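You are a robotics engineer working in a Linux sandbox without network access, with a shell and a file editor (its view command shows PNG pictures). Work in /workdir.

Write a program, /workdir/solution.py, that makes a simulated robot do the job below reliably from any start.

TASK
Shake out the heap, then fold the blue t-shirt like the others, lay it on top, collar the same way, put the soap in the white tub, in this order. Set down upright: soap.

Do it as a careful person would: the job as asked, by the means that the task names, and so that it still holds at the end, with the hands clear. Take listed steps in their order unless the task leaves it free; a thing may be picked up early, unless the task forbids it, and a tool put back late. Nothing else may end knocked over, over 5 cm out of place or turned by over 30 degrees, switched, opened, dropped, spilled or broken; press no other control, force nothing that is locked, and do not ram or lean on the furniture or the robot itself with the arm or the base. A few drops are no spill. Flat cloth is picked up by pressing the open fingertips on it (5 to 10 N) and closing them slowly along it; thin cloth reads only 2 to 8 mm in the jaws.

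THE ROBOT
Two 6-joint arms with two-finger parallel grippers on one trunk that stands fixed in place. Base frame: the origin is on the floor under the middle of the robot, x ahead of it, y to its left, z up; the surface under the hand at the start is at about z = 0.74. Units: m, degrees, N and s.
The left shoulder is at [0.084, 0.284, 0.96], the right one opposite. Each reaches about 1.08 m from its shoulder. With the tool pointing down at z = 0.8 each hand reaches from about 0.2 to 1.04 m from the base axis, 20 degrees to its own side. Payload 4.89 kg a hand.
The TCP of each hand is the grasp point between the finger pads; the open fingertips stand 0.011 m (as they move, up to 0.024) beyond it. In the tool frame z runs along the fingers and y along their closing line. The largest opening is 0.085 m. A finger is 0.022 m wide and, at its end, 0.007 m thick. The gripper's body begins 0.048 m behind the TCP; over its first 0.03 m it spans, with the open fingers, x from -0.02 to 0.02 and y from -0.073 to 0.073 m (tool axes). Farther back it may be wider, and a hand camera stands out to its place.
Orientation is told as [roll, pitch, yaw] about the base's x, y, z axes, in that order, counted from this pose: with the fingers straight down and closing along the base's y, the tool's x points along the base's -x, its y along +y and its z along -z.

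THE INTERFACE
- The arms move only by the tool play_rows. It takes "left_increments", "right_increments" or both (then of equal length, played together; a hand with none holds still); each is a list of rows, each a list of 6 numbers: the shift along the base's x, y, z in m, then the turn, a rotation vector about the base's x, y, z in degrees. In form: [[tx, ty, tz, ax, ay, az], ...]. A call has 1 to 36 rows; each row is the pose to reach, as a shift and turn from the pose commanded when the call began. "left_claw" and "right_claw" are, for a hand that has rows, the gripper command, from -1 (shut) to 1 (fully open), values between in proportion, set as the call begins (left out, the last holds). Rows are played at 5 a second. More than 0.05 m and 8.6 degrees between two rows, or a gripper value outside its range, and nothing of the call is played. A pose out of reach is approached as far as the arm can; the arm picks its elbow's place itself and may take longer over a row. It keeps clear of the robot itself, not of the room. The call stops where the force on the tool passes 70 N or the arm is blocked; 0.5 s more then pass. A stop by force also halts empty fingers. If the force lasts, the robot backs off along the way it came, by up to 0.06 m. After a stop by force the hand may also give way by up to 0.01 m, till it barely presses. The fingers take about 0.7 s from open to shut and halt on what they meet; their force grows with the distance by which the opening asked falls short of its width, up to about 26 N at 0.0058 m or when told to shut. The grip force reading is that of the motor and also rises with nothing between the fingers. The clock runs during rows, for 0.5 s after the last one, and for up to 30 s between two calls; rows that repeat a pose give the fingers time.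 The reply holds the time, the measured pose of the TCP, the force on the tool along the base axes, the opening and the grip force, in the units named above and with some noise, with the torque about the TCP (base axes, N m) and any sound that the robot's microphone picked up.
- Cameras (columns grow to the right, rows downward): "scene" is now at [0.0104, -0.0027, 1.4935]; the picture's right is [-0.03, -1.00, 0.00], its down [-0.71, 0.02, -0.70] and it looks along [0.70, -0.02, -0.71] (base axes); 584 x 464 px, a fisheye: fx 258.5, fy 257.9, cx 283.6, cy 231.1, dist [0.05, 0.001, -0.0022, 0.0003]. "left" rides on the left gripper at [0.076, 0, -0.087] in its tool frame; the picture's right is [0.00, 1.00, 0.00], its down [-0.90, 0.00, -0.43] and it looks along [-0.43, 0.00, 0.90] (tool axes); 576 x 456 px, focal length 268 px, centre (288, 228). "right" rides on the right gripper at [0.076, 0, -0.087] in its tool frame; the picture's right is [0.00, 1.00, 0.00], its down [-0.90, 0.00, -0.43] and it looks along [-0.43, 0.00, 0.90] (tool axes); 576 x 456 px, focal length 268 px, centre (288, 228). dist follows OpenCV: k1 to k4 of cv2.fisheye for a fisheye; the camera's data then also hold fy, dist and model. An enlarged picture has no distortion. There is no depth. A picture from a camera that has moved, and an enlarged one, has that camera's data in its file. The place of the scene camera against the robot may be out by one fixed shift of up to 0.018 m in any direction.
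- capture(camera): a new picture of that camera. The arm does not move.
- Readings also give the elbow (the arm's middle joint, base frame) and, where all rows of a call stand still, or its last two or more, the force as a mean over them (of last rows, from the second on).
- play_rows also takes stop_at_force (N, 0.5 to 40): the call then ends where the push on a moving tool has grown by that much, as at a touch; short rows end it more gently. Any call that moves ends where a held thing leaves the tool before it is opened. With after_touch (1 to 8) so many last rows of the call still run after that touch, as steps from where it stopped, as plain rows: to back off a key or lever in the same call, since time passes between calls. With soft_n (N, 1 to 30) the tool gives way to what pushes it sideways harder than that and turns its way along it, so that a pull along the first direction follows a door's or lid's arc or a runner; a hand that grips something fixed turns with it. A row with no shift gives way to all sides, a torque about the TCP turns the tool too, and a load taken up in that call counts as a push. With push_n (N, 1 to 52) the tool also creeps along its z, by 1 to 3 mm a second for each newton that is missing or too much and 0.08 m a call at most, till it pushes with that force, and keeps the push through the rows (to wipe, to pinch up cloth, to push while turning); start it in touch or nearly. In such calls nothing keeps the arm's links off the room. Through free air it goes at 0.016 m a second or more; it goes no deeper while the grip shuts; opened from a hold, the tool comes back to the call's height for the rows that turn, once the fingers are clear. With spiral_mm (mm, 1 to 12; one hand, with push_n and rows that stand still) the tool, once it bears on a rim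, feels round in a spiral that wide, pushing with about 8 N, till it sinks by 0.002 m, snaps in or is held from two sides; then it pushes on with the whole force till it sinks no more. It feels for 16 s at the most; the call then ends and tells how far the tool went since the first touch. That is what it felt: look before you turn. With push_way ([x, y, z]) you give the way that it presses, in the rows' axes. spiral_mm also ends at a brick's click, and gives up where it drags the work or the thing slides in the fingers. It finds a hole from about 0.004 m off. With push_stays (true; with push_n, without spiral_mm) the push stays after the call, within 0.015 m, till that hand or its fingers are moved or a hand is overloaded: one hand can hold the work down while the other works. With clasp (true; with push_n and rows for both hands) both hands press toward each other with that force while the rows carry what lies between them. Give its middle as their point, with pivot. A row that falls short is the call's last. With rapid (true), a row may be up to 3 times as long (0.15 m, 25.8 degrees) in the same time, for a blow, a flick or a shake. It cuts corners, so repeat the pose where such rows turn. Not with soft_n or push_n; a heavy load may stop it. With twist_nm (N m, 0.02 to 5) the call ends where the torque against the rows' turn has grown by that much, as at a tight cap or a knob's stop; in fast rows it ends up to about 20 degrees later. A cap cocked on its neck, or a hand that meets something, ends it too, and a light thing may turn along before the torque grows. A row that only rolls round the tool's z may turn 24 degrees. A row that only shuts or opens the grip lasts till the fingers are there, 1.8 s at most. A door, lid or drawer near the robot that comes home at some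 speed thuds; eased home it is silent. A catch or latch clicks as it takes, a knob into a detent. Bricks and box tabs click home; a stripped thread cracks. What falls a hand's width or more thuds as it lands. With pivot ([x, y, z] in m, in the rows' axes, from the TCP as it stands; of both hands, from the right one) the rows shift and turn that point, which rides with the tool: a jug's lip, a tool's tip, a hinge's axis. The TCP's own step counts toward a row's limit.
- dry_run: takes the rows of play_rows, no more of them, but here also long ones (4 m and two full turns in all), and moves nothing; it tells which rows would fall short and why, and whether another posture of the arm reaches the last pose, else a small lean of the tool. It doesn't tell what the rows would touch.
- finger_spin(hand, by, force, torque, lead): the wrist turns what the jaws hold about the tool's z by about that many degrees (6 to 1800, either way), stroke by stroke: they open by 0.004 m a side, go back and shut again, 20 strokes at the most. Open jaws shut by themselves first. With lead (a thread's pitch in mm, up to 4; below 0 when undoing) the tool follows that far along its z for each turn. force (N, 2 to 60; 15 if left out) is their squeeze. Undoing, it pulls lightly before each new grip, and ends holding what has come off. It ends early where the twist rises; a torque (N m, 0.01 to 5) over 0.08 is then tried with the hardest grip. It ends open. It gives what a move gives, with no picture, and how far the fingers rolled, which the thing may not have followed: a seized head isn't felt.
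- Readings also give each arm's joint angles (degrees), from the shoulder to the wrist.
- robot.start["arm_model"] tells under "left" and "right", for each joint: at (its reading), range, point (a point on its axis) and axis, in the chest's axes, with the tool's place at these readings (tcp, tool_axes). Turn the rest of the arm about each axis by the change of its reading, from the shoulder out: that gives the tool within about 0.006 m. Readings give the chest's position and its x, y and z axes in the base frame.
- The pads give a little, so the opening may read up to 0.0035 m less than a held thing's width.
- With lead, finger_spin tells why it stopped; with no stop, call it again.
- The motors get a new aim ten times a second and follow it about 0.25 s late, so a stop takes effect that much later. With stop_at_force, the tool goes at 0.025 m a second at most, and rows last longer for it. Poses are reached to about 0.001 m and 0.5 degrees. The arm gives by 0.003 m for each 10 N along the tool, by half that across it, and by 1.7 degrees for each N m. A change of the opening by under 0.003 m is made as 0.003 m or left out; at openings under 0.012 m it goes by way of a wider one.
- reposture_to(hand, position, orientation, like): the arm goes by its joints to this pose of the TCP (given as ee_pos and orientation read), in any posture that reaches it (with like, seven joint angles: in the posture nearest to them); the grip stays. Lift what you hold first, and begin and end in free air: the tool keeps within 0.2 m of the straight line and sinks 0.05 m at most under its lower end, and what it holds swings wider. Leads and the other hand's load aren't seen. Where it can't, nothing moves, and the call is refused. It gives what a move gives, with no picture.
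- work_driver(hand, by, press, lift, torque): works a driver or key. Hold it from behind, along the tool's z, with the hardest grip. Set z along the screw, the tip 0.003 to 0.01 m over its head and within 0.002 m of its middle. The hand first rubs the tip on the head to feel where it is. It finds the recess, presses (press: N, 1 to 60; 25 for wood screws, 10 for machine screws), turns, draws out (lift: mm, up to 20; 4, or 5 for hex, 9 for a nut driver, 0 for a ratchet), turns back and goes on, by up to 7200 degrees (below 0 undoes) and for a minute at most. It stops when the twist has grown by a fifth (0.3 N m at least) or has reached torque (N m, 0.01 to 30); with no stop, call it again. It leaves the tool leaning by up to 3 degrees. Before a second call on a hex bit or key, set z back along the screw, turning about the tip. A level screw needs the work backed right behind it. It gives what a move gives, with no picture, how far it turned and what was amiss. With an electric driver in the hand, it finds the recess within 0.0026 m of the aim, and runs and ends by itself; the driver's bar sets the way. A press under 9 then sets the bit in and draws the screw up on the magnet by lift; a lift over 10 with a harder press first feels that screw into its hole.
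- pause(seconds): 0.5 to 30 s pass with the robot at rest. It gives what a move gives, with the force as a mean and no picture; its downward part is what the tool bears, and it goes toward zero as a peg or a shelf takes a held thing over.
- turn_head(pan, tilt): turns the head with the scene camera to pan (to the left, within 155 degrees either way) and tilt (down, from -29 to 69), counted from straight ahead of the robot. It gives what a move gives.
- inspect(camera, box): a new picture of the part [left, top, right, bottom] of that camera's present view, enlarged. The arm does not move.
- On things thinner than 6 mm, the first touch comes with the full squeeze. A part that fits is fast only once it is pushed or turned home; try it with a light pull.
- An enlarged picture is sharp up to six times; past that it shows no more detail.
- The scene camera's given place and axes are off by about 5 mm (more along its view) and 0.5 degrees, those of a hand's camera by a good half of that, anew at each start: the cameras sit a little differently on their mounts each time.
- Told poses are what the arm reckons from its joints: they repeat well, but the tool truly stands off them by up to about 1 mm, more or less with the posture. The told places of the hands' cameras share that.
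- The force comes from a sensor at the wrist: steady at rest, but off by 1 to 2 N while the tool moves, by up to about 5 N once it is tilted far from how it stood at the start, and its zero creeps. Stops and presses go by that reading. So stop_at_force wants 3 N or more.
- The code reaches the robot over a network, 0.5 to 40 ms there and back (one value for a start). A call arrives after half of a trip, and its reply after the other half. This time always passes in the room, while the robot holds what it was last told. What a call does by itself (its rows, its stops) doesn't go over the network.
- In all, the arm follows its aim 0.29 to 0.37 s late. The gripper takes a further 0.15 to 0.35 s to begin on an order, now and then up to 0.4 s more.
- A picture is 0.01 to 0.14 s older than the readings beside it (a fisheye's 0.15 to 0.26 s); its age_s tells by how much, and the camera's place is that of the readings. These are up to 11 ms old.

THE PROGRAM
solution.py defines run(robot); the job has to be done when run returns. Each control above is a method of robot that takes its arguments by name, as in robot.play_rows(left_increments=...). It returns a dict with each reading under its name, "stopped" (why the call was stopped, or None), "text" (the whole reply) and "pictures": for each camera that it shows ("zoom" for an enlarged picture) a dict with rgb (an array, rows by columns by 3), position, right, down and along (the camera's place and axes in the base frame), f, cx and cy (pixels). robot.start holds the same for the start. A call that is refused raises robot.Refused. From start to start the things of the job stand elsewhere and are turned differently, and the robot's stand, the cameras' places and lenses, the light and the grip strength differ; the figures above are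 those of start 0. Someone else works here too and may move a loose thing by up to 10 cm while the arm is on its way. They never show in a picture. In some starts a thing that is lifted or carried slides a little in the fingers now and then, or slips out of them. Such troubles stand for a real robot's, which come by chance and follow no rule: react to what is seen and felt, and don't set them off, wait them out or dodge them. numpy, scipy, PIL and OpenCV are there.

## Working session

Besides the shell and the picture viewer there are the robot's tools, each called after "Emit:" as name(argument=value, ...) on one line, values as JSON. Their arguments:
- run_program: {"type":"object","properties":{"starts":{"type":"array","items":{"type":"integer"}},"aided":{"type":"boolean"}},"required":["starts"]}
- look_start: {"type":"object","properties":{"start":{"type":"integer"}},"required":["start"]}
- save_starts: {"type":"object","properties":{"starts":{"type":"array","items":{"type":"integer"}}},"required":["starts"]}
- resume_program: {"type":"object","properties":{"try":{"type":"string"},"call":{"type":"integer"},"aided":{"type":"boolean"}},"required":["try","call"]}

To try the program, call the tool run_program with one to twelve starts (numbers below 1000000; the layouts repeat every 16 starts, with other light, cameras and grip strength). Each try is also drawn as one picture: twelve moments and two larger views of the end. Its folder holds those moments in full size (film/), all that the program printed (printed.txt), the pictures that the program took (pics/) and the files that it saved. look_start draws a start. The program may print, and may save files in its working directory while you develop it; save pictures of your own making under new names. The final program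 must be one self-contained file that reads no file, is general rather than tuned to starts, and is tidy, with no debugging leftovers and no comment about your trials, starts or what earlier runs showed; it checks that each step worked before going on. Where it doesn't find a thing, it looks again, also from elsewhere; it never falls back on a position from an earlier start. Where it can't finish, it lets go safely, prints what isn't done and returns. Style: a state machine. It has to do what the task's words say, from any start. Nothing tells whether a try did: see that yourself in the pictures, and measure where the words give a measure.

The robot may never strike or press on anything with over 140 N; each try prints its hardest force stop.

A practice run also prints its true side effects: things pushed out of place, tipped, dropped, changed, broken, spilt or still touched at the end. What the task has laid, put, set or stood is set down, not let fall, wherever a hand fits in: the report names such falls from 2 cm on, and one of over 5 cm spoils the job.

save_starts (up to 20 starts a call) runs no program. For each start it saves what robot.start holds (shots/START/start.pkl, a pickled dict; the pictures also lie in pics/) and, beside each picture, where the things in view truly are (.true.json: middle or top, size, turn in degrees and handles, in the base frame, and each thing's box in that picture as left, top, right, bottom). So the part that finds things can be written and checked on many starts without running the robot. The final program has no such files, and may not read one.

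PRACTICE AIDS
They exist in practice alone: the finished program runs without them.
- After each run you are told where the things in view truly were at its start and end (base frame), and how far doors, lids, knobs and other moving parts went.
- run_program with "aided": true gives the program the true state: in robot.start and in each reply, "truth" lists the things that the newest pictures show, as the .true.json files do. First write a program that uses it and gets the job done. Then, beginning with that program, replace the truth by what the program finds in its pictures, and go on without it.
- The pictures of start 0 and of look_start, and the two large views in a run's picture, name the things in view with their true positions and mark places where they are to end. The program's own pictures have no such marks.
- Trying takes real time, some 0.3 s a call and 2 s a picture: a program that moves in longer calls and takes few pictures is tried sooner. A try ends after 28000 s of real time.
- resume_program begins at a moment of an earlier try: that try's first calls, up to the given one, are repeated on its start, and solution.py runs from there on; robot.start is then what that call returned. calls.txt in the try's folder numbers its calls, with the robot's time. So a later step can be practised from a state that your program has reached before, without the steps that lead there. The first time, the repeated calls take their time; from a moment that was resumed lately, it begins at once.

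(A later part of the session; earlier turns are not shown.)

```bash
cd /workdir; ls; ls dev dev/parts; wc -l dev/parts/*; cat dev/build.py; cat dev/tail.py
```

```text
dev
pics
runs
shots
solution.py
start0
dev:
__pycache__
body.py
build.py
cal.py
cal_test.py
core.py
dry.py
dry2.py
dry3.py
ed.py
exp1.py
exp2.py
exp3.py
exp4.py
exp5.py
exp6.py
fake.py
fake2.py
kin.py
lib.py
mont.py
old
parts
rows.py
short.py
sol.py
t_collar.py
t_flat.py
t_gap.py
t_hem.py
t_layout.py
t_pack.py
t_plan.py
t_side.py
t_span.py
tail.py
v
viz.py
x1.py
x2.py
x3.py
x4.py

dev/parts:
10_geometry.py
20_body.py
30_sight.py
40_shirt.py
50_work.py
60_job.py
70_fold.py
80_soap.py
90_run.py
  160 dev/parts/10_geometry.py
  154 dev/parts/20_body.py
  188 dev/parts/30_sight.py
  152 dev/parts/40_shirt.py
  170 dev/parts/50_work.py
  211 dev/parts/60_job.py
  146 dev/parts/70_fold.py
  104 dev/parts/80_soap.py
    2 dev/parts/90_run.py
 1287 total
import sys,glob
# build.py [final] : parts -> dev/sol.py ; solution.py = sol (+ dev tail unless final)
src=''.join(open(f).read() for f in sorted(glob.glob('/workdir/dev/parts/[1-9]*.py'))).rstrip()+'\n'
open('/workdir/dev/sol.py','w').write(src)
if 'final' in sys.argv: open('/workdir/solution.py','w').write(src)
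else:
    tail=open('/workdir/dev/tail.py').read()
    for a in sys.argv[1:]: tail+='\n'+open(f'/workdir/dev/{a}.py').read()
    open('/workdir/solution.py','w').write(src+'\n\n'+tail)
# ---- development only
import sys, os, re, time, pickle, traceback
from PIL import Image
DEV = dict(n=0, k=0, truth={}, pic=None, t0=time.time())
def truth(name='blue t-shirt'): return DEV['truth'].get(name)
def startno(): return int(re.search(r'start(\d+)', os.getcwd()).group(1))
_call = Body.call
def call(s, name, **k):
    r = _call(s, name, **k); DEV['n'] += 1
    for t in r.get('truth') or []: DEV['truth'][t['name']] = t
    for p in (r.get('pictures') or {}).values(): DEV['pic'] = p
    extra = [l for l in r['text'].split('\n') if not l.startswith(('left_', 'right_', 'chest', 'head', 'time_s', 'left joints', 'right joints', 'stops so'))]
    if name in ('play_rows', 'pause'):
        f = lambda h: '%s(%.3f %.3f %.3f|%.0f %.0f %.0f) F%.0f,%.0f,%.0f o%.1f' % (h[0], *s.pose(h), *s.now[h + '_wrist_force'], s.opening(h) * 1000)
        print('  #%d t%.0f' % (DEV['n'], s.now['time_s']), *[f(h) for h in HANDS if h + '_increments' in k], *extra)
    return r
Body.call = call
_rows = Body.rows
def rows(s, paths, speed):
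    r = _rows(s, paths, speed); g = min(s.gap(dict(zip(paths, x))) for x in r[::2])
    if g < 0.03: print('  gap %.3f' % g)
    return r
Body.rows = rows
def keep(job, tag, view=None, pic=None):
    DEV['k'] += 1; name = 'v%02d_%s' % (DEV['k'], tag)
    Image.fromarray(view.rgb if view else pic['rgb']).save(name + '.png')
    t = truth(); print('PIC', name, 'call', DEV['n'], t and (t['own_corners'], t['neck'], t['lies_open'], t['top_z']))
    if view: pickle.dump(dict(cam=DEV['pic'], E=job.edge, yc=job.lane, truth=t, state={k: (vars(v) if isinstance(v, Box) else v) for k, v in vars(job).items() if k in ('edge', 'lane', 'pile', 'tub', 'soap', 'history')} | ({'frame': (job.frame.origin, job.frame.up)} if job.frame else {})), open(name + '.pkl', 'wb'))
def side_view(job, tag, centre, half=0.25):
    keep(job, tag, pic=job.body.enlarge('scene', job.body.capture('scene'), np.array(centre), (half, half)))
_look = Bench.look
def look(s, *a, **k):
    sh = _look(s, *a, **k)
    if sh is None: print('  no shirt'); return sh
    keep(s, s.history[-1] if s.history else 'heap', sh.view)
    hem = sh.hem(); print('  lane %.3f' % s.lane, 'hem', hem and (hem.corners.round(2).tolist(), bool(hem.is_open)), 'print', sh.shows_print, 'tub', s.tub.centre.round(3), 'soap', s.soap.centre.round(3), 'open %.2f' % (area_of(sh.outline) / SHIRT_AREA))
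    if s.frame is not None and DEV.get('state') == 'check_strip': print('SPAN', ' '.join('%.2f:(%.3f %.3f)' % (u, *s.frame.span(sh.outline, u)) for u in (0.05, 0.12, 0.2, 0.3, 0.4, 0.46)), 'len %.3f' % s.frame.reach(sh.outline, 0)[1])
    return sh
Bench.look = look
_lp = Bench.look_at_pile
def look_at_pile(s):
    sh = _lp(s)
    if sh: keep(s, 'pile', sh.view); side_view(s, 'pileside', s.pile.centre, 0.17)
    return sh
Bench.look_at_pile = look_at_pile
_flaws = Packet.flaws
def flaws(s, model, slack):
    size = np.array(s.box.size[:2]); sun = s.sun is not None and np.array(s.frame.measure(s.sun))
    print('PACKET size', size.round(3), 'model', np.round(model.size[:2], 3), 'out %.3f fill %.3f' % (s.sticks_out, area_of(s.outline) / size.prod()), 'sun', sun is not False and np.round([size[0] / 2 - sun[0], sun[1]], 3),
          'offset', ((s.box.centre - model.centre) @ model.axes.T).round(3), 'turn %.1f' % (s.box.yaw - model.yaw))
    return _flaws(s, model, slack)
Packet.flaws = flaws
def logged(f):
    def g(s): DEV['state'] = f.__name__; print('STATE', f.__name__, s.move if f.__name__ == 'spread' else '', 't%.0f real %.0f call %d' % (s.body.now['time_s'], time.time() - DEV['t0'], DEV['n'])); return f(s)
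    g.__name__ = f.__name__; return g
for _n in ('survey examine draw retrieve spread smooth check_strip fold_side fold_half check_packet stack check_stack align check_soap move_soap right_soap').split():
    if hasattr(Job, _n): setattr(Job, _n, logged(getattr(Job, _n)))
_comb = Bench.comb
def comb(s, ways, *a, **k):
    if DEV.get('state') in DEV.get('watch', ()):
        side_view(s, 'held_' + DEV['state'], np.mean([s.body.pose(h)[:2] for h in ways], 0) - [0.05, 0], 0.22)
    return _comb(s, ways, *a, **k)
Bench.comb = comb
def restore(robot, path):
    if 'left_ee_pos' not in robot.start: robot.start.update(robot.pause(seconds=0.5))
    if 'arm_model' not in robot.start: robot.start['arm_model'] = pickle.load(open('/workdir/shots/0/start.pkl', 'rb'))['arm_model']
    job = Job(robot)
    for k, v in pickle.load(open(path, 'rb'))['state'].items(): setattr(job, k, Box(**v) if isinstance(v, dict) else Frame(*v) if k == 'frame' else v)
    return job
def go(job, state):
    job.survey = lambda: state
    job.run()
def main(robot): Job(robot).run()
def run(robot):
    sys.stdout = open('log.txt', 'w', buffering=1)
    try: main(robot)
    except Exception: traceback.print_exc(file=sys.stdout)
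    print('END real %.0f' % (time.time() - DEV['t0']))
```

```bash
cd /workdir/dev/parts; cat 10_geometry.py 20_body.py
```

```text
"""Shake out the blue t-shirt, fold it, lay it on the pile and put the soap in the white tub.

Places are in the base frame (m, degrees); a height is counted from the table top.
A hand's pose is [x, y, height, yaw, lean x, lean y]: where its shut fingertips are,
its turn about the fingers, and how far and which way the fingers point off plumb.
"""
from contextlib import suppress
from dataclasses import dataclass, replace
from functools import cache
from itertools import product, takewhile

import cv2
import numpy as np
from scipy.ndimage import gaussian_filter1d, map_coordinates, maximum_filter1d
from scipy.optimize import least_squares

HANDS = ("left", "right")
SIDE = {"left": 1, "right": -1}
OTHER = {"left": "right", "right": "left"}
TABLE_Z = 0.74
TABLE_DEPTH = 0.7
UP = np.array([0.0, 0.0, 1.0])
AHEAD = np.array([1.0, 0.0])

TIP = 0.024                                   # shut fingertips beyond the TCP
WIDE = 0.085                                  # largest opening
EMPTY = 0.0009                                # shut jaws that read less hold nothing
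OUTWARD_YAW = {"left": -90, "right": 90}      # jaws closing along x, camera outward
MIDDLE_YAW = {"left": -16, "right": 35}       # middle of the wrist's range
ARM_GAP = 0.04                                # least room planned between the two arms
CLEAR = 0.11                                  # height at which fingertips pass over everything

SHIRT_LENGTH, NECK_WIDTH, SHIRT_AREA = 0.488, 0.116, 0.181
SUN_DEPTH = 0.14                              # from the collar's tips to the middle of the print


class Trouble(Exception):
    """A step did not go as planned."""


# ---------------------------------------------------------------- geometry

def length(v):
    return np.linalg.norm(v, axis=-1)


def unit(v):
    v = np.asarray(v, float)
    return v / (length(v)[..., None] + 1e-12)


def perp(v):
    """The vector turned a quarter turn to the left."""
    return np.stack([-v[..., 1], v[..., 0]], -1)


def heading(degrees):
    return np.stack([np.cos(np.radians(degrees)), np.sin(np.radians(degrees))], -1)


def angle_of(v):
    return np.degrees(np.arctan2(v[..., 1], v[..., 0]))


def wrap(degrees, period=360):
    return (degrees + period / 2) % period - period / 2


def turn_to_level(left, right):
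    """The turn that brings two places level with each other, the first on the left."""
    return wrap(90 - angle_of(left - right))


def at(xy, height):
    return np.array([xy[0], xy[1], TABLE_Z + height])


def spin(x, y, z):
    """The matrix of a rotation vector in degrees."""
    return cv2.Rodrigues(np.radians([x, y, z], dtype=float))[0]


def spin_vector(matrix):
    return np.degrees(cv2.Rodrigues(matrix)[0].ravel())


def pose(xy, height, yaw, lean=(0, 0)):
    return np.array([xy[0], xy[1], height, yaw, lean[0], lean[1]], float)


def raised(p, height):
    return pose(p, height, p[3], p[4:])


def shifted(p, by, rise=0.0):
    return pose(p[:2] + by, p[2] + rise, p[3], p[4:])


def arc(start, goal, height, end, lean):
    """Poses that turn pinched cloth over onto the goal; the fingers end pointing back at the crease."""
    step = goal - start[:2]
    return [pose(start[:2] + step * (t + np.sin(np.pi * t / 2) ** 2) / 2, height * np.sin(np.pi * t) + end * t,
                 start[3], (1 - t) * start[4:] - t * lean * unit(step)) for t in np.linspace(0, 1, 7)[1:]]


def rotation(p):
    return spin(p[5], -p[4], 0) @ spin(0, 0, p[3])


def tool(p):
    """The TCP and the rotation of a pose."""
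    turn = rotation(p)
    return at(p, p[2]) + TIP * turn[:, 2], turn


def hand_points(p, opening):
    """Outermost points of the fingers, the gripper, its camera and the wrist, as x, y, height."""
    slabs = [(-0.011, 0.011, opening / 2 + 0.007, 0.013 * (opening / WIDE) ** 2.3),
             (-0.018, 0.018, opening / 4 + 0.045, 0.055),
             (-0.02, 0.02, 0.073, 0.075),
             (-0.1, 0.04, 0.028, 0.095),
             (-0.1, 0.04, 0.04, 0.135),
             (-0.055, 0.055, 0.055, 0.21)]
    points = [(x, y, z) for back, front, half, z in slabs for x in (back, front) for y in (-half, 0, half)]
    return p[:3] + np.array(points) @ rotation(p).T


@dataclass
class Box:
    """An upright box on the table; its length runs along its yaw."""
    size: tuple
    foot: float = 0.0
    centre: np.ndarray = None
    yaw: float = 0.0

    @property
    def top(self):
        return self.foot + self.size[2]

    @property
    def axes(self):
        return heading(np.array([self.yaw, self.yaw + 90]))

    def corners(self):
        signs = np.array([(1, 1), (-1, 1), (-1, -1), (1, -1)])
        return self.centre + signs * self.size[:2] / 2 @ self.axes

    def distance(self, points):
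        """How far each of the points (x, y, height) is outside; below zero inside."""
        flat = np.abs((points[:, :2] - self.centre) @ self.axes.T) - np.array(self.size[:2]) / 2
        out = np.c_[flat, points[:, 2] - self.top]
        return length(np.maximum(out, 0)) + np.minimum(out.max(1), 0)


TRAY = Box((0.30, 0.26, 0.012))
PILE = Box((0.24, 0.21, 0.015), foot=0.03)
TUB = Box((0.30, 0.23, 0.075))
SOAP = Box((0.09, 0.03, 0.056), foot=0.004)


# ---------------------------------------------------------------- the robot

class Arm:
    """Reach and outline of one arm, from the robot's own model."""

    def __init__(self, model, chest):
        joints = np.array(model["point"]) + chest
        axis = unit(model["axis"][1])
        fingers = np.array(model["tool_axes"][2])
        hand = np.array(model["tcp"]) + chest - joints[5]
        self.base = joints[0]
        self.upper, self.fore = (length(v - (v @ axis) * axis)
                                 for v in (joints[3] - joints[1], joints[4] - joints[3]))
        self.offset = (joints[5] - joints[0]) @ axis
        self.hand = hand @ fingers
        self.link = length(hand - self.hand * fingers)

    def wrist(self, p):
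        """The forearm's end, the two wrist bends and the TCP, seen from the shoulder."""
        tcp, turn = tool(p)
        x, y, z = turn[:, 2]
        outer = tcp + self.hand * turn[:, 2] - self.base
        pan = np.arctan2(outer[1], outer[0]) - np.arcsin(np.clip(self.offset / np.hypot(*outer[:2]), -1, 1))
        s, c = np.sin(pan), np.cos(pan)
        inner = outer - self.link * unit([c * z, s * z, -c * x - s * y])
        normal = np.array([-s, c, 0])
        return inner - (inner @ normal) * normal, inner, outer, tcp - self.base

    def slack(self, p):
        """How much reach is left at this pose."""
        return self.upper + self.fore - length(self.wrist(p)[0])

    def fit(self, p):
        """The same fingertip place, with the fingers leaning outward as far as the reach asks."""
        step = np.r_[0, 0, 0, 0, 2 * unit(p[:2] - self.base[:2])]
        slack = self.slack(p)
        while slack < 0.01 and length(p[4:]) < 62:
            better = self.slack(p + step)
            if better <= slack:
                break
            p, slack = p + step, better
        return p

    def balls(self, p):
        """Balls that together fill the links and the hand, as x, y, z, radius."""
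        fore, inner, outer, tcp = self.wrist(p)
        way, aside, turn = unit(fore), unit(inner - fore), rotation(p)
        span = min(length(fore), self.upper + self.fore - 1e-4)
        along = (self.upper ** 2 - self.fore ** 2 + span ** 2) / (2 * span)
        elbow = along * way + np.sqrt(self.upper ** 2 - along ** 2) * unit(UP - way * way[2])
        links = [(0.137 * aside, elbow + 0.137 * aside, 0.062), (elbow + 0.18 * aside, elbow, 0.058),
                 (elbow, fore, 0.041), (fore, inner, 0.04), (inner + 0.04 * unit(inner - outer), outer, 0.04),
                 (outer + 0.04 * turn[:, 2], tcp, 0.035), (tcp + turn @ (0, -0.06, 0.08), tcp + turn @ (0, 0.06, 0.08), 0.015),
                 (tcp + turn @ (-0.09, 0, 0.11), tcp + turn @ (0, 0, 0.11), 0.012)]
        return np.concatenate([np.linspace([*a + self.base, r], [*b + self.base, r], 2 + int(length(b - a) / 0.04))
                               for a, b, r in links])


def room_between(a, b):
    return (length(a[:, None, :3] - b[:, :3]) - a[:, None, 3] - b[:, 3]).min()


class Body:
    """Moves the hands through poses and takes pictures."""

    def __init__(self, robot):
        self.robot = robot
        self.now = dict(robot.start)
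        chest = np.array(robot.start["chest position"])
        self.arms = {h: Arm(robot.start["arm_model"][h], chest) for h in HANDS}

    def call(self, name, **arguments):
        try:
            reply = getattr(self.robot, name)(**arguments)
        except self.robot.Refused as refusal:
            raise Trouble(f"{name} was refused: {refusal}") from None
        self.now.update(reply)
        return reply

    def opening(self, hand):
        return self.now[hand + "_opening"]

    def pose(self, hand):
        roll, pitch, yaw = self.now[hand + "_orientation"]
        turn = spin(0, 0, yaw) @ spin(0, pitch, 0) @ spin(roll, 0, 0)
        fingers = -turn[:, 2]
        lean = unit(fingers[:2]) * np.degrees(np.arccos(np.clip(-fingers[2], -1, 1)))
        yaw = angle_of((spin(-lean[1], lean[0], 0) @ turn)[:2, 0])
        tip = self.now[hand + "_ee_pos"] + TIP * fingers
        return pose(tip, tip[2] - TABLE_Z, MIDDLE_YAW[hand] + wrap(yaw - MIDDLE_YAW[hand]), lean)

    def gap(self, poses):
        """The room between the arms; a hand without a pose stays where it is."""
        return room_between(*(self.arms[h].balls(poses[h] if h in poses else self.pose(h)) for h in HANDS))

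    def rows(self, paths, speed):
        """The poses of the hands, five a second, through the waypoints of their paths."""
        def between(a, b, pace):
            step = b - a
            far = (length(step[:, :3]) + TIP * np.radians(length(step[:, 4:]))).max()
            count = max(far / (0.199 * pace), length(step[:, 3:]).max() / (33 * max(pace, 0.25)), 0.5)
            return np.linspace(a, b, int(np.ceil(count)) + 1)[1:]

        count = max(map(len, paths.values()))
        keys = np.stack([[self.pose(h), *path, *path[-1:] * (count - len(path))] for h, path in paths.items()], 1)
        rows = [keys[0]]
        for a, b, pace in zip(keys, keys[1:], np.broadcast_to(speed, count)):
            for row in between(a, b, pace):
                fitted = np.array([self.arms[h].fit(p) for h, p in zip(paths, row)])
                rows.extend(between(rows[-1], fitted, 0.25 if pace <= 0.25 else 0.75))
        return np.array(rows)

    def move(self, paths, speed=0.25, opening=None, rest=0, **options):
        """Plays the hands' paths together. Returns whether the touch that was asked for ended them."""
        rows = self.rows(paths, speed)
        rows = np.concatenate([rows, *[rows[-1:]] * rest])
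        if np.max(speed) > 0.25:
            options["rapid"] = True
        for first in range(0, len(rows) - 1, 36):
            arguments = dict(options)
            for k, hand in enumerate(paths):
                origin, turn = tool(rows[first, k])
                arguments[hand + "_increments"] = [np.r_[p - origin, spin_vector(r @ turn.T)].tolist()
                                                   for p, r in map(tool, rows[first + 1:first + 37, k])]
                if first == 0 and opening is not None:
                    arguments[hand + "_claw"] = 2 * opening / WIDE - 1
            reply = self.call("play_rows", **arguments)
            if reply["stopped"] and "stop_at_force" in options and "arm" not in reply["stopped"]:
                return True
            if reply["stopped"] or any("out of reach" in key for key in reply):
                raise Trouble(f"a move ended early: {reply['stopped'] or 'out of reach'}")
        return False

    def stay(self, hands, rows=1, opening=None, **options):
        """Holds the hands in place, to work the jaws or to press."""
        for hand in hands:
            options[hand + "_increments"] = [[0.0] * 6] * rows
            if opening is not None:
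                options[hand + "_claw"] = 2 * opening / WIDE - 1
        self.call("play_rows", **options)

    def capture(self, camera):
        return self.call("capture", camera=camera)["pictures"][camera]

    def enlarge(self, camera, picture, centre, half):
        """A close picture of the stretch of table around a place, framed in a plain one."""
        corners = [at(centre + np.multiply(half, signs), h) for signs in product((-1, 1), repeat=2) for h in (0, 0.06)]
        pixels = project(picture, np.array(corners))
        limit = np.array(picture["rgb"].shape[1::-1])
        low = np.clip(pixels.min(0), 0, limit - 40)
        high = np.clip(pixels.max(0), low + 40, limit)
        return self.call("inspect", camera=camera, box=[int(v) for v in (*low, *high)])["pictures"]["zoom"]
```

```bash
cd /workdir/dev/parts; cat 30_sight.py 40_shirt.py
```

```text
# ---------------------------------------------------------------- seeing

def project(picture, points):
    """The pixels at which points of the base frame appear."""
    offset = points - np.array(picture["position"])
    x, y, z = (offset @ np.array(picture[axis]) for axis in ("right", "down", "along"))
    if picture.get("model") == "fisheye":
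        radius = np.hypot(x, y) + 1e-12
        angle = np.arctan2(radius, z)
        scale = angle * np.polyval([*picture["dist"][::-1], 1], angle ** 2) / radius
    else:
        scale = 1 / np.maximum(z, 1e-3)
    return np.stack([picture["cx"] + picture["f"] * scale * x,
                     picture["cy"] + picture.get("fy", picture["f"]) * scale * y], -1)


def opened(mask, size):
    return cv2.morphologyEx(mask.astype(np.uint8), cv2.MORPH_OPEN, np.ones((size, size), np.uint8))


def area_of(outline):
    """Signed: positive for an outline that runs anticlockwise."""
    return (perp(outline) * np.roll(outline, -1, 0)).sum() / 2


def square_up(outline, model):
    """The box around a roughly rectangular outline, turned as its four sides are on the mean."""
    yaw = cv2.minAreaRect(outline.astype(np.float32))[2]
    for _ in range(2):
        slants = []
        for way in heading(yaw + np.arange(0, 360, 90)):
            out, along = (outline - outline.mean(0)) @ way, (outline - outline.mean(0)) @ perp(way)
            side = (out > 0) & (np.abs(along) < 0.33 * np.ptp(along))
            slants.append(np.polyfit(along[side], out[side], 1)[0] if side.sum() > 5 else 0)
        yaw -= np.degrees(np.mean(slants))
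    axes = heading(np.array([yaw, yaw + 90]))
    low, high = np.percentile(outline @ axes.T, [1, 99], axis=0)
    return replace(model, size=(*(high - low), model.size[2]), centre=(low + high) / 2 @ axes, yaw=yaw)


def turned_to(box, yaw):
    """The same box, told from the side that faces most nearly that way."""
    quarters = round(wrap(yaw - box.yaw) / 90)
    size = (box.size[1], box.size[0], box.size[2]) if quarters % 2 else box.size
    return replace(box, size=size, yaw=yaw + wrap(box.yaw - yaw, 90))


def collar_zone(box):
    """Places where the collar seam of a folded shirt runs if the box's yaw points to the collar."""
    grid = np.array(list(product(np.arange(0.016, 0.075, 0.001), np.arange(-0.045, 0.046, 0.003))))
    return box.centre + np.c_[box.size[0] / 2 - grid[:, 0], grid[:, 1]] @ box.axes


class View:
    """A picture redrawn as a plan of a stretch of the table, with its colours sorted."""

    def __init__(self, picture, centre, half, height=0.004, grain=0.0015):
        self.eye = np.array(picture["position"]) - at((0, 0), 0)
        self.corner, self.height, self.grain = np.add(centre, half), height, grain
        rows, columns = np.indices(np.round(2 * np.array(half) / grain).astype(int))
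        self.xy = self.corner - grain * np.stack([rows, columns], -1)
        pixels = project(picture, np.dstack([self.xy, np.full(rows.shape, TABLE_Z + height)])).astype(np.float32)
        self.rgb = cv2.remap(picture["rgb"], pixels, None, cv2.INTER_LINEAR)
        self.seen = ((pixels > 1) & (pixels < np.array(picture["rgb"].shape[1::-1]) - 2)).all(-1)
        r, g, b = cv2.split(np.log(cv2.GaussianBlur(self.rgb.astype(np.float32), (0, 0), 0.8) + 4))
        red, yellow = r - g, g - b
        self.seams = cv2.GaussianBlur(g, (0, 0), 0.003 / grain) - g
        lit = self.seen & (np.maximum(r, b) > np.log(28))
        woody = lit & (red > -0.03) & (red < 0.4) & (yellow > 0.17) & (yellow < 0.75)
        wood_red, wood_yellow, wood_light = (np.median(c[woody]) if woody.any() else 0 for c in (red, yellow, g))
        cool = lit & (red + yellow < -0.3)
        bright = lit & (g > wood_light - 0.9)
        self.blue = cool & (yellow < 0.25 * (red + yellow))
        self.teal = cool & ~self.blue
        self.red = lit & (red > 0.47) & (yellow < 0.55 * red)
        self.yellow = lit & (yellow - red > wood_yellow - wood_red + 0.17) & (red > -0.06)
        self.white = bright & (np.abs(red - 0.02) < 0.13) & (yellow > -0.1) & (yellow < 0.55 * wood_yellow)
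        self.wood = woody & (yellow > 0.55 * wood_yellow) & ~self.yellow

    def cells(self, xy):
        """Row and column of places."""
        return (self.corner - xy) / self.grain

    def sample(self, layer, xy):
        return map_coordinates(layer.astype(np.float32), np.moveaxis(self.cells(xy), -1, 0), order=1)

    def inside(self, outline):
        mask = np.zeros(self.seen.shape, np.uint8)
        cv2.fillPoly(mask, [np.round(self.cells(outline)[:, ::-1]).astype(np.int32)], 1)
        return mask > 0

    def blobs(self, mask, least):
        """The outlines of the patches of at least that area, anticlockwise, the largest first."""
        contours, _ = cv2.findContours(opened(mask, 2 if self.grain > 0.002 else 3), cv2.RETR_EXTERNAL,
                                       cv2.CHAIN_APPROX_NONE)
        outlines = [self.corner - self.grain * c[:, 0, ::-1] for c in contours if len(c) > 8]
        outlines = [o if area_of(o) > 0 else o[::-1] for o in outlines]
        return sorted((o for o in outlines if area_of(o) >= least), key=area_of, reverse=True)

    def shadow(self, xy, height):
        """Where places at that height show in this plan."""
        return self.eye[:2] + (xy - self.eye[:2]) * (self.eye[2] - self.height) / (self.eye[2] - height)

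    def beside(self, mask, outline):
        """Which points of an outline have that colour close by."""
        reach = 2 * round(0.012 / self.grain) + 1
        return self.sample(cv2.dilate(opened(mask, 2), np.ones((reach, reach), np.uint8)), outline) > 0.5

    def fit_box(self, edge, model, taper=0.0):
        """The box whose silhouette passes best through the edge points, and the misfit."""
        points = edge[::max(1, len(edge) // 120)]

        def misfit(v):
            box = replace(model, centre=v[:2], yaw=v[2])
            top = box.corners()
            foot = top + taper * unit(box.centre - top)
            top, foot = self.shadow(top, box.top), self.shadow(foot, box.foot)
            ways = np.r_[box.axes, perp(unit(top - foot))]
            ways = np.r_[ways, -ways].T
            return (points @ ways - (np.r_[top, foot] @ ways).max(0)).max(1)

        middle = (edge.min(0) + edge.max(0)) / 2
        guess = 2 * middle - self.shadow(middle, (model.foot + model.top) / 2)
        starts = sorted((np.r_[guess, yaw] for yaw in range(-90, 90, 15)), key=lambda v: np.abs(misfit(v)).mean())
        fit = min((least_squares(misfit, v, loss="soft_l1", f_scale=0.002, x_scale=[0.01, 0.01, 5], max_nfev=25)
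                   for v in starts[:3]), key=lambda f: f.cost)
        return replace(model, centre=fit.x[:2], yaw=wrap(fit.x[2], 180)), np.abs(fit.fun).mean()

    def best_box(self, edges, model, tolerance, taper=0.0):
        enough = 0.9 * sum(model.size[:2]) / self.grain
        fits = [self.fit_box(edge, model, taper) for edge in edges[:4] if len(edge) > enough]
        box, misfit = min(fits, key=lambda f: f[1], default=(None, np.inf))
        return box if misfit < tolerance else None

    def lifted(self, outline, height):
        """Where an outline of this plan truly is if it lies at that height."""
        return self.eye[:2] + (outline - self.eye[:2]) * (self.eye[2] - height) / (self.eye[2] - self.height)

    def stitching(self, xy):
        """How strongly dark seam lines show around these places."""
        return np.percentile(self.sample(self.seams, xy), 96)

    def find_pile(self):
        """The red top shirt, known by the teal tray around it; its yaw points to its collar."""
        for top in self.blobs(self.red, 0.03):
            box = square_up(self.lifted(top, PILE.foot), PILE)
            whole = np.abs(np.sort(box.size[:2]) - np.sort(PILE.size[:2])).max() < 0.035
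            if whole and self.beside(self.teal, top + 0.008 * unit(top - top.mean(0))).mean() > 0.25:
                sides = [turned_to(box, box.yaw + turn) for turn in (0, 90, 180, 270)]
                best = max(sides, key=lambda side: self.stitching(self.shadow(collar_zone(side), PILE.top)))
                return replace(best, yaw=wrap(best.yaw))
        return None

    def find_shirt(self):
        patches = self.blobs(self.blue, 0.008)
        return Shirt(self, patches[0]) if patches else None

    def find_tub(self):
        wood = np.concatenate([np.empty((0, 2)), *self.blobs(self.wood, 0.02)])
        if not len(wood):
            return None
        table = self.inside(cv2.convexHull(wood.astype(np.float32))[:, 0])
        outlines = self.blobs(opened(self.white & table, round(0.02 / self.grain)), 0.035)
        return self.best_box([o[self.beside(self.wood, o)] for o in outlines], TUB, 0.009, taper=0.02)

    def soap_outlines(self, beyond):
        """Yellow patches of the soap's size on the table and off the shirt, whose print is yellow too."""
        mask = self.yellow & (self.xy[..., 0] > beyond)
        for outline in self.blobs(self.blue, 0.01)[:1]:
            mask &= ~self.inside(outline)
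        size = 2 * round(0.003 / self.grain) + 1
        mask = cv2.morphologyEx(mask.astype(np.uint8), cv2.MORPH_CLOSE, np.ones((size, size), np.uint8))
        return [o for o in self.blobs(mask, 0.0016) if area_of(o) < 0.016]

    def find_soap(self, beyond, tolerance=0.003):
        return self.best_box(self.soap_outlines(beyond), SOAP, tolerance)

    def find_table_edge(self, beyond):
        """The x of the table's near edge: where the wood ends, short of a place known to be on it."""
        wood = self.wood.astype(np.float32)
        bare = (self.seen & ~self.wood & ~self.blue & ~self.teal & ~self.red).astype(np.float32)
        band = max(2, round(0.015 / self.grain))
        score = [(wood[k - band:k].mean(0) * bare[k:k + band].mean(0)).mean() for k in range(band, len(wood) - band)]
        x = self.xy[band:len(wood) - band, 0, 0] + self.grain / 2
        score = np.where(x < beyond, score, 0)
        return x[score.argmax()] if score.max() > 0.15 else None


@dataclass
class Frame:
    """Places on a garment: how far up from an origin, and how far to the left of it."""
    origin: np.ndarray
    up: np.ndarray

    @property
    def left(self):
        return perp(self.up)

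    def place(self, up, left):
        return self.origin + up * self.up + left * self.left

    def measure(self, xy):
        return (xy - self.origin) @ self.up, (xy - self.origin) @ self.left

    def span(self, outline, height):
        """Where the outline's right and left sides are at that height."""
        up, left = self.measure(outline)
        band = left[np.abs(up - height) < 0.008]
        return (band.min(), band.max()) if len(band) else (0.0, 0.0)

    def reach(self, outline, offset):
        """Where the outline's lower and upper ends are at that offset from the middle."""
        return Frame(self.origin, -self.left).span(outline, -offset)


@dataclass
class Hem:
    corners: np.ndarray     # as they follow each other anticlockwise round the shirt
    frame: Frame            # from the hem's middle toward the neck
    is_open: bool           # the body lies at its full width behind it


@dataclass
class Packet:
    box: Box                # through the straight part of each edge; its yaw points to the collar
    outline: np.ndarray
    sticks_out: float       # the most that the outline goes beyond the box
    sun: np.ndarray         # middle of the print on the chest, or None

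    @property
    def frame(self):
        return Frame(self.box.centre, self.box.axes[0])

    def flaws(self, model, slack):
        """What keeps it from being folded like the model; the limits grow with the slack."""
        size = np.array(self.box.size[:2])
        up, left = (np.inf, np.inf) if self.sun is None else self.frame.measure(self.sun)
        measures = {"size": (np.abs(size - model.size[:2]).max(), 0.02),
                    "sticking out": (self.sticks_out, 0.014),
                    "squareness": (1 - area_of(self.outline) / size.prod(), 0.07),
                    "collar to the side": (abs(left), 0.016),
                    "collar off the edge": (abs(size[0] / 2 - up - SUN_DEPTH), 0.018)}
        return [name for name, (value, limit) in measures.items() if value > limit * slack]


class Shirt:
    """The blue shirt's outline in a view, and what can be told from it."""
    STEP = 0.002

    def __init__(self, view, blue):
        self.view = view
        hull = view.inside(cv2.convexHull(blue.astype(np.float32))[:, 0])
        _, patch = cv2.connectedComponents(opened(view.yellow | view.white, 5))
        printed = (patch > 0) & (np.bincount(patch.ravel(), hull.ravel()) > 0.6 * np.bincount(patch.ravel()))[patch]
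        cloth = view.inside(blue) | (hull & (view.blue | printed))
        cloth = cv2.morphologyEx(cloth.astype(np.uint8), cv2.MORPH_CLOSE, np.ones((3, 3), np.uint8))
        line = gaussian_filter1d(view.blobs(cloth, 0.004)[0], 1.2, axis=0, mode="wrap")
        run = np.r_[0, np.cumsum(length(np.roll(line, -1, 0) - line))]
        marks = np.arange(0, run[-1], self.STEP)
        self.outline = np.stack([np.interp(marks, run[:-1], c, period=run[-1]) for c in line.T], 1)
        self.mask = view.inside(self.outline)
        self.points = view.xy[self.mask]
        self.shows_print = (self.mask & printed).sum() * view.grain ** 2 > 0.0004
        index = np.arange(len(self.outline))
        self.sharpness = wrap(angle_of(self.point(index + 14) - self.outline)
                              - angle_of(self.outline - self.point(index - 14)))
        self.corners = index[self.sharpness >= np.maximum(maximum_filter1d(self.sharpness, 21, mode="wrap"), 35)]

    def point(self, index):
        return self.outline[index % len(self.outline)]

    def inward(self, place, radius=0.04):
        """The way into the cloth from a place on its outline."""
        return unit(self.points[length(self.points - place) < radius].mean(0) - place)

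    def end(self, way):
        """The corner that sticks out farthest that way."""
        return self.outline[(self.outline @ way + 0.0003 * np.clip(self.sharpness, 0, 110)).argmax()]

    def partner(self, corner):
        """The corner, about a hem's length from this one, that is freest to be pinched; or None."""
        def merit(k):
            crowd = (length(self.points - self.outline[k]) < 0.05).sum() * self.view.grain ** 2 / (np.pi * 0.05 ** 2)
            return -crowd - abs(length(self.outline[k] - corner) - 0.32)

        near = [k for k in self.corners if 0.27 < length(self.outline[k] - corner) < 0.43]
        return self.outline[max(near, key=merit)] if near else None

    def stitching(self, index):
        """How strongly a seam line runs beside that stretch of the outline."""
        inward = perp(unit(self.point(index + 7) - self.point(index - 7)))
        depths = np.array([np.linspace(d - slant, d + slant, len(index))
                           for d in np.arange(0.009, 0.028, 0.001) for slant in np.arange(-0.006, 0.007, 0.002)])
        return np.median(self.view.sample(self.view.seams, self.point(index) + depths[..., None] * inward), 1).max()

    def hem(self):
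        """The hem, if both its corners show: a straight, stitched edge of the right length."""
        found = []
        for first, last in product(self.corners, repeat=2):
            a, b = self.outline[first], self.outline[last]
            index = first + np.arange(8, (last - first) % len(self.outline) - 8)
            frame = Frame((a + b) / 2, perp(unit(b - a)))
            if not 0.26 < length(b - a) < 0.36 or np.abs(frame.measure(self.point(index))[0]).max() > 0.022:
                continue
            sides = np.array([frame.span(self.outline, height) for height in (0.05, 0.1, 0.15, 0.2)])
            is_open = np.abs(np.abs(sides) - 0.155).max() < 0.04 and frame.reach(self.outline, 0)[1] > 0.35
            found.append((self.stitching(index) + 0.015 * is_open, Hem(np.array([a, b]), frame, is_open)))
        merit, hem = max(found, key=lambda f: f[0], default=(0, None))
        return hem if merit > 0.022 else None

    def neck(self, frame):
        """The point between the two tips of the collar, which lies at the upper end of the frame; or None."""
        top = frame.measure(self.outline)[0].max()
        tips = [p for p in self.outline[self.corners] if frame.measure(p)[0] > top - 0.035]
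        pairs = [(a, b) for a, b in product(tips, repeat=2) if abs(length(a - b) - NECK_WIDTH) < 0.02]
        return np.mean(max(pairs, key=lambda pair: frame.measure(pair[0] + pair[1])[0]), 0) if pairs else None

    def middle(self):
        """The place that is deepest inside the outline."""
        depth = cv2.distanceTransform(np.pad(self.mask, 1).astype(np.uint8), cv2.DIST_L2, 3)[1:-1, 1:-1]
        return self.view.xy[np.unravel_index(depth.argmax(), depth.shape)]

    def packet(self, yaw, height):
        """The shirt taken as a folded one that lies at that height with its collar about that way."""
        outline = self.view.lifted(self.outline, height)
        box = turned_to(square_up(outline, PILE), yaw)
        up, left = Frame(box.centre, box.axes[0]).measure(outline)
        edges, extremes = [], []
        for out, along, size in ((up, left, box.size[1]), (left, up, box.size[0])):
            for sign in (1, -1):
                side = sign * out[(sign * out > 0) & (np.abs(along) < 0.42 * size)]
                edges.append(np.percentile(side, 60) if len(side) else 0)
                extremes.append((sign * out).max())
        far, near, left, right = edges
        box = replace(box, size=(far + near, left + right, PILE.size[2]),
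                      centre=box.centre + np.array([far - near, left - right]) / 2 @ box.axes)
        suns = self.view.blobs(self.view.yellow & self.mask, 0.001)
        sun = self.view.lifted(suns[0].mean(0), height + 0.018) if suns else None
        return Packet(box, outline, np.subtract(extremes, edges).max(), sun)
```

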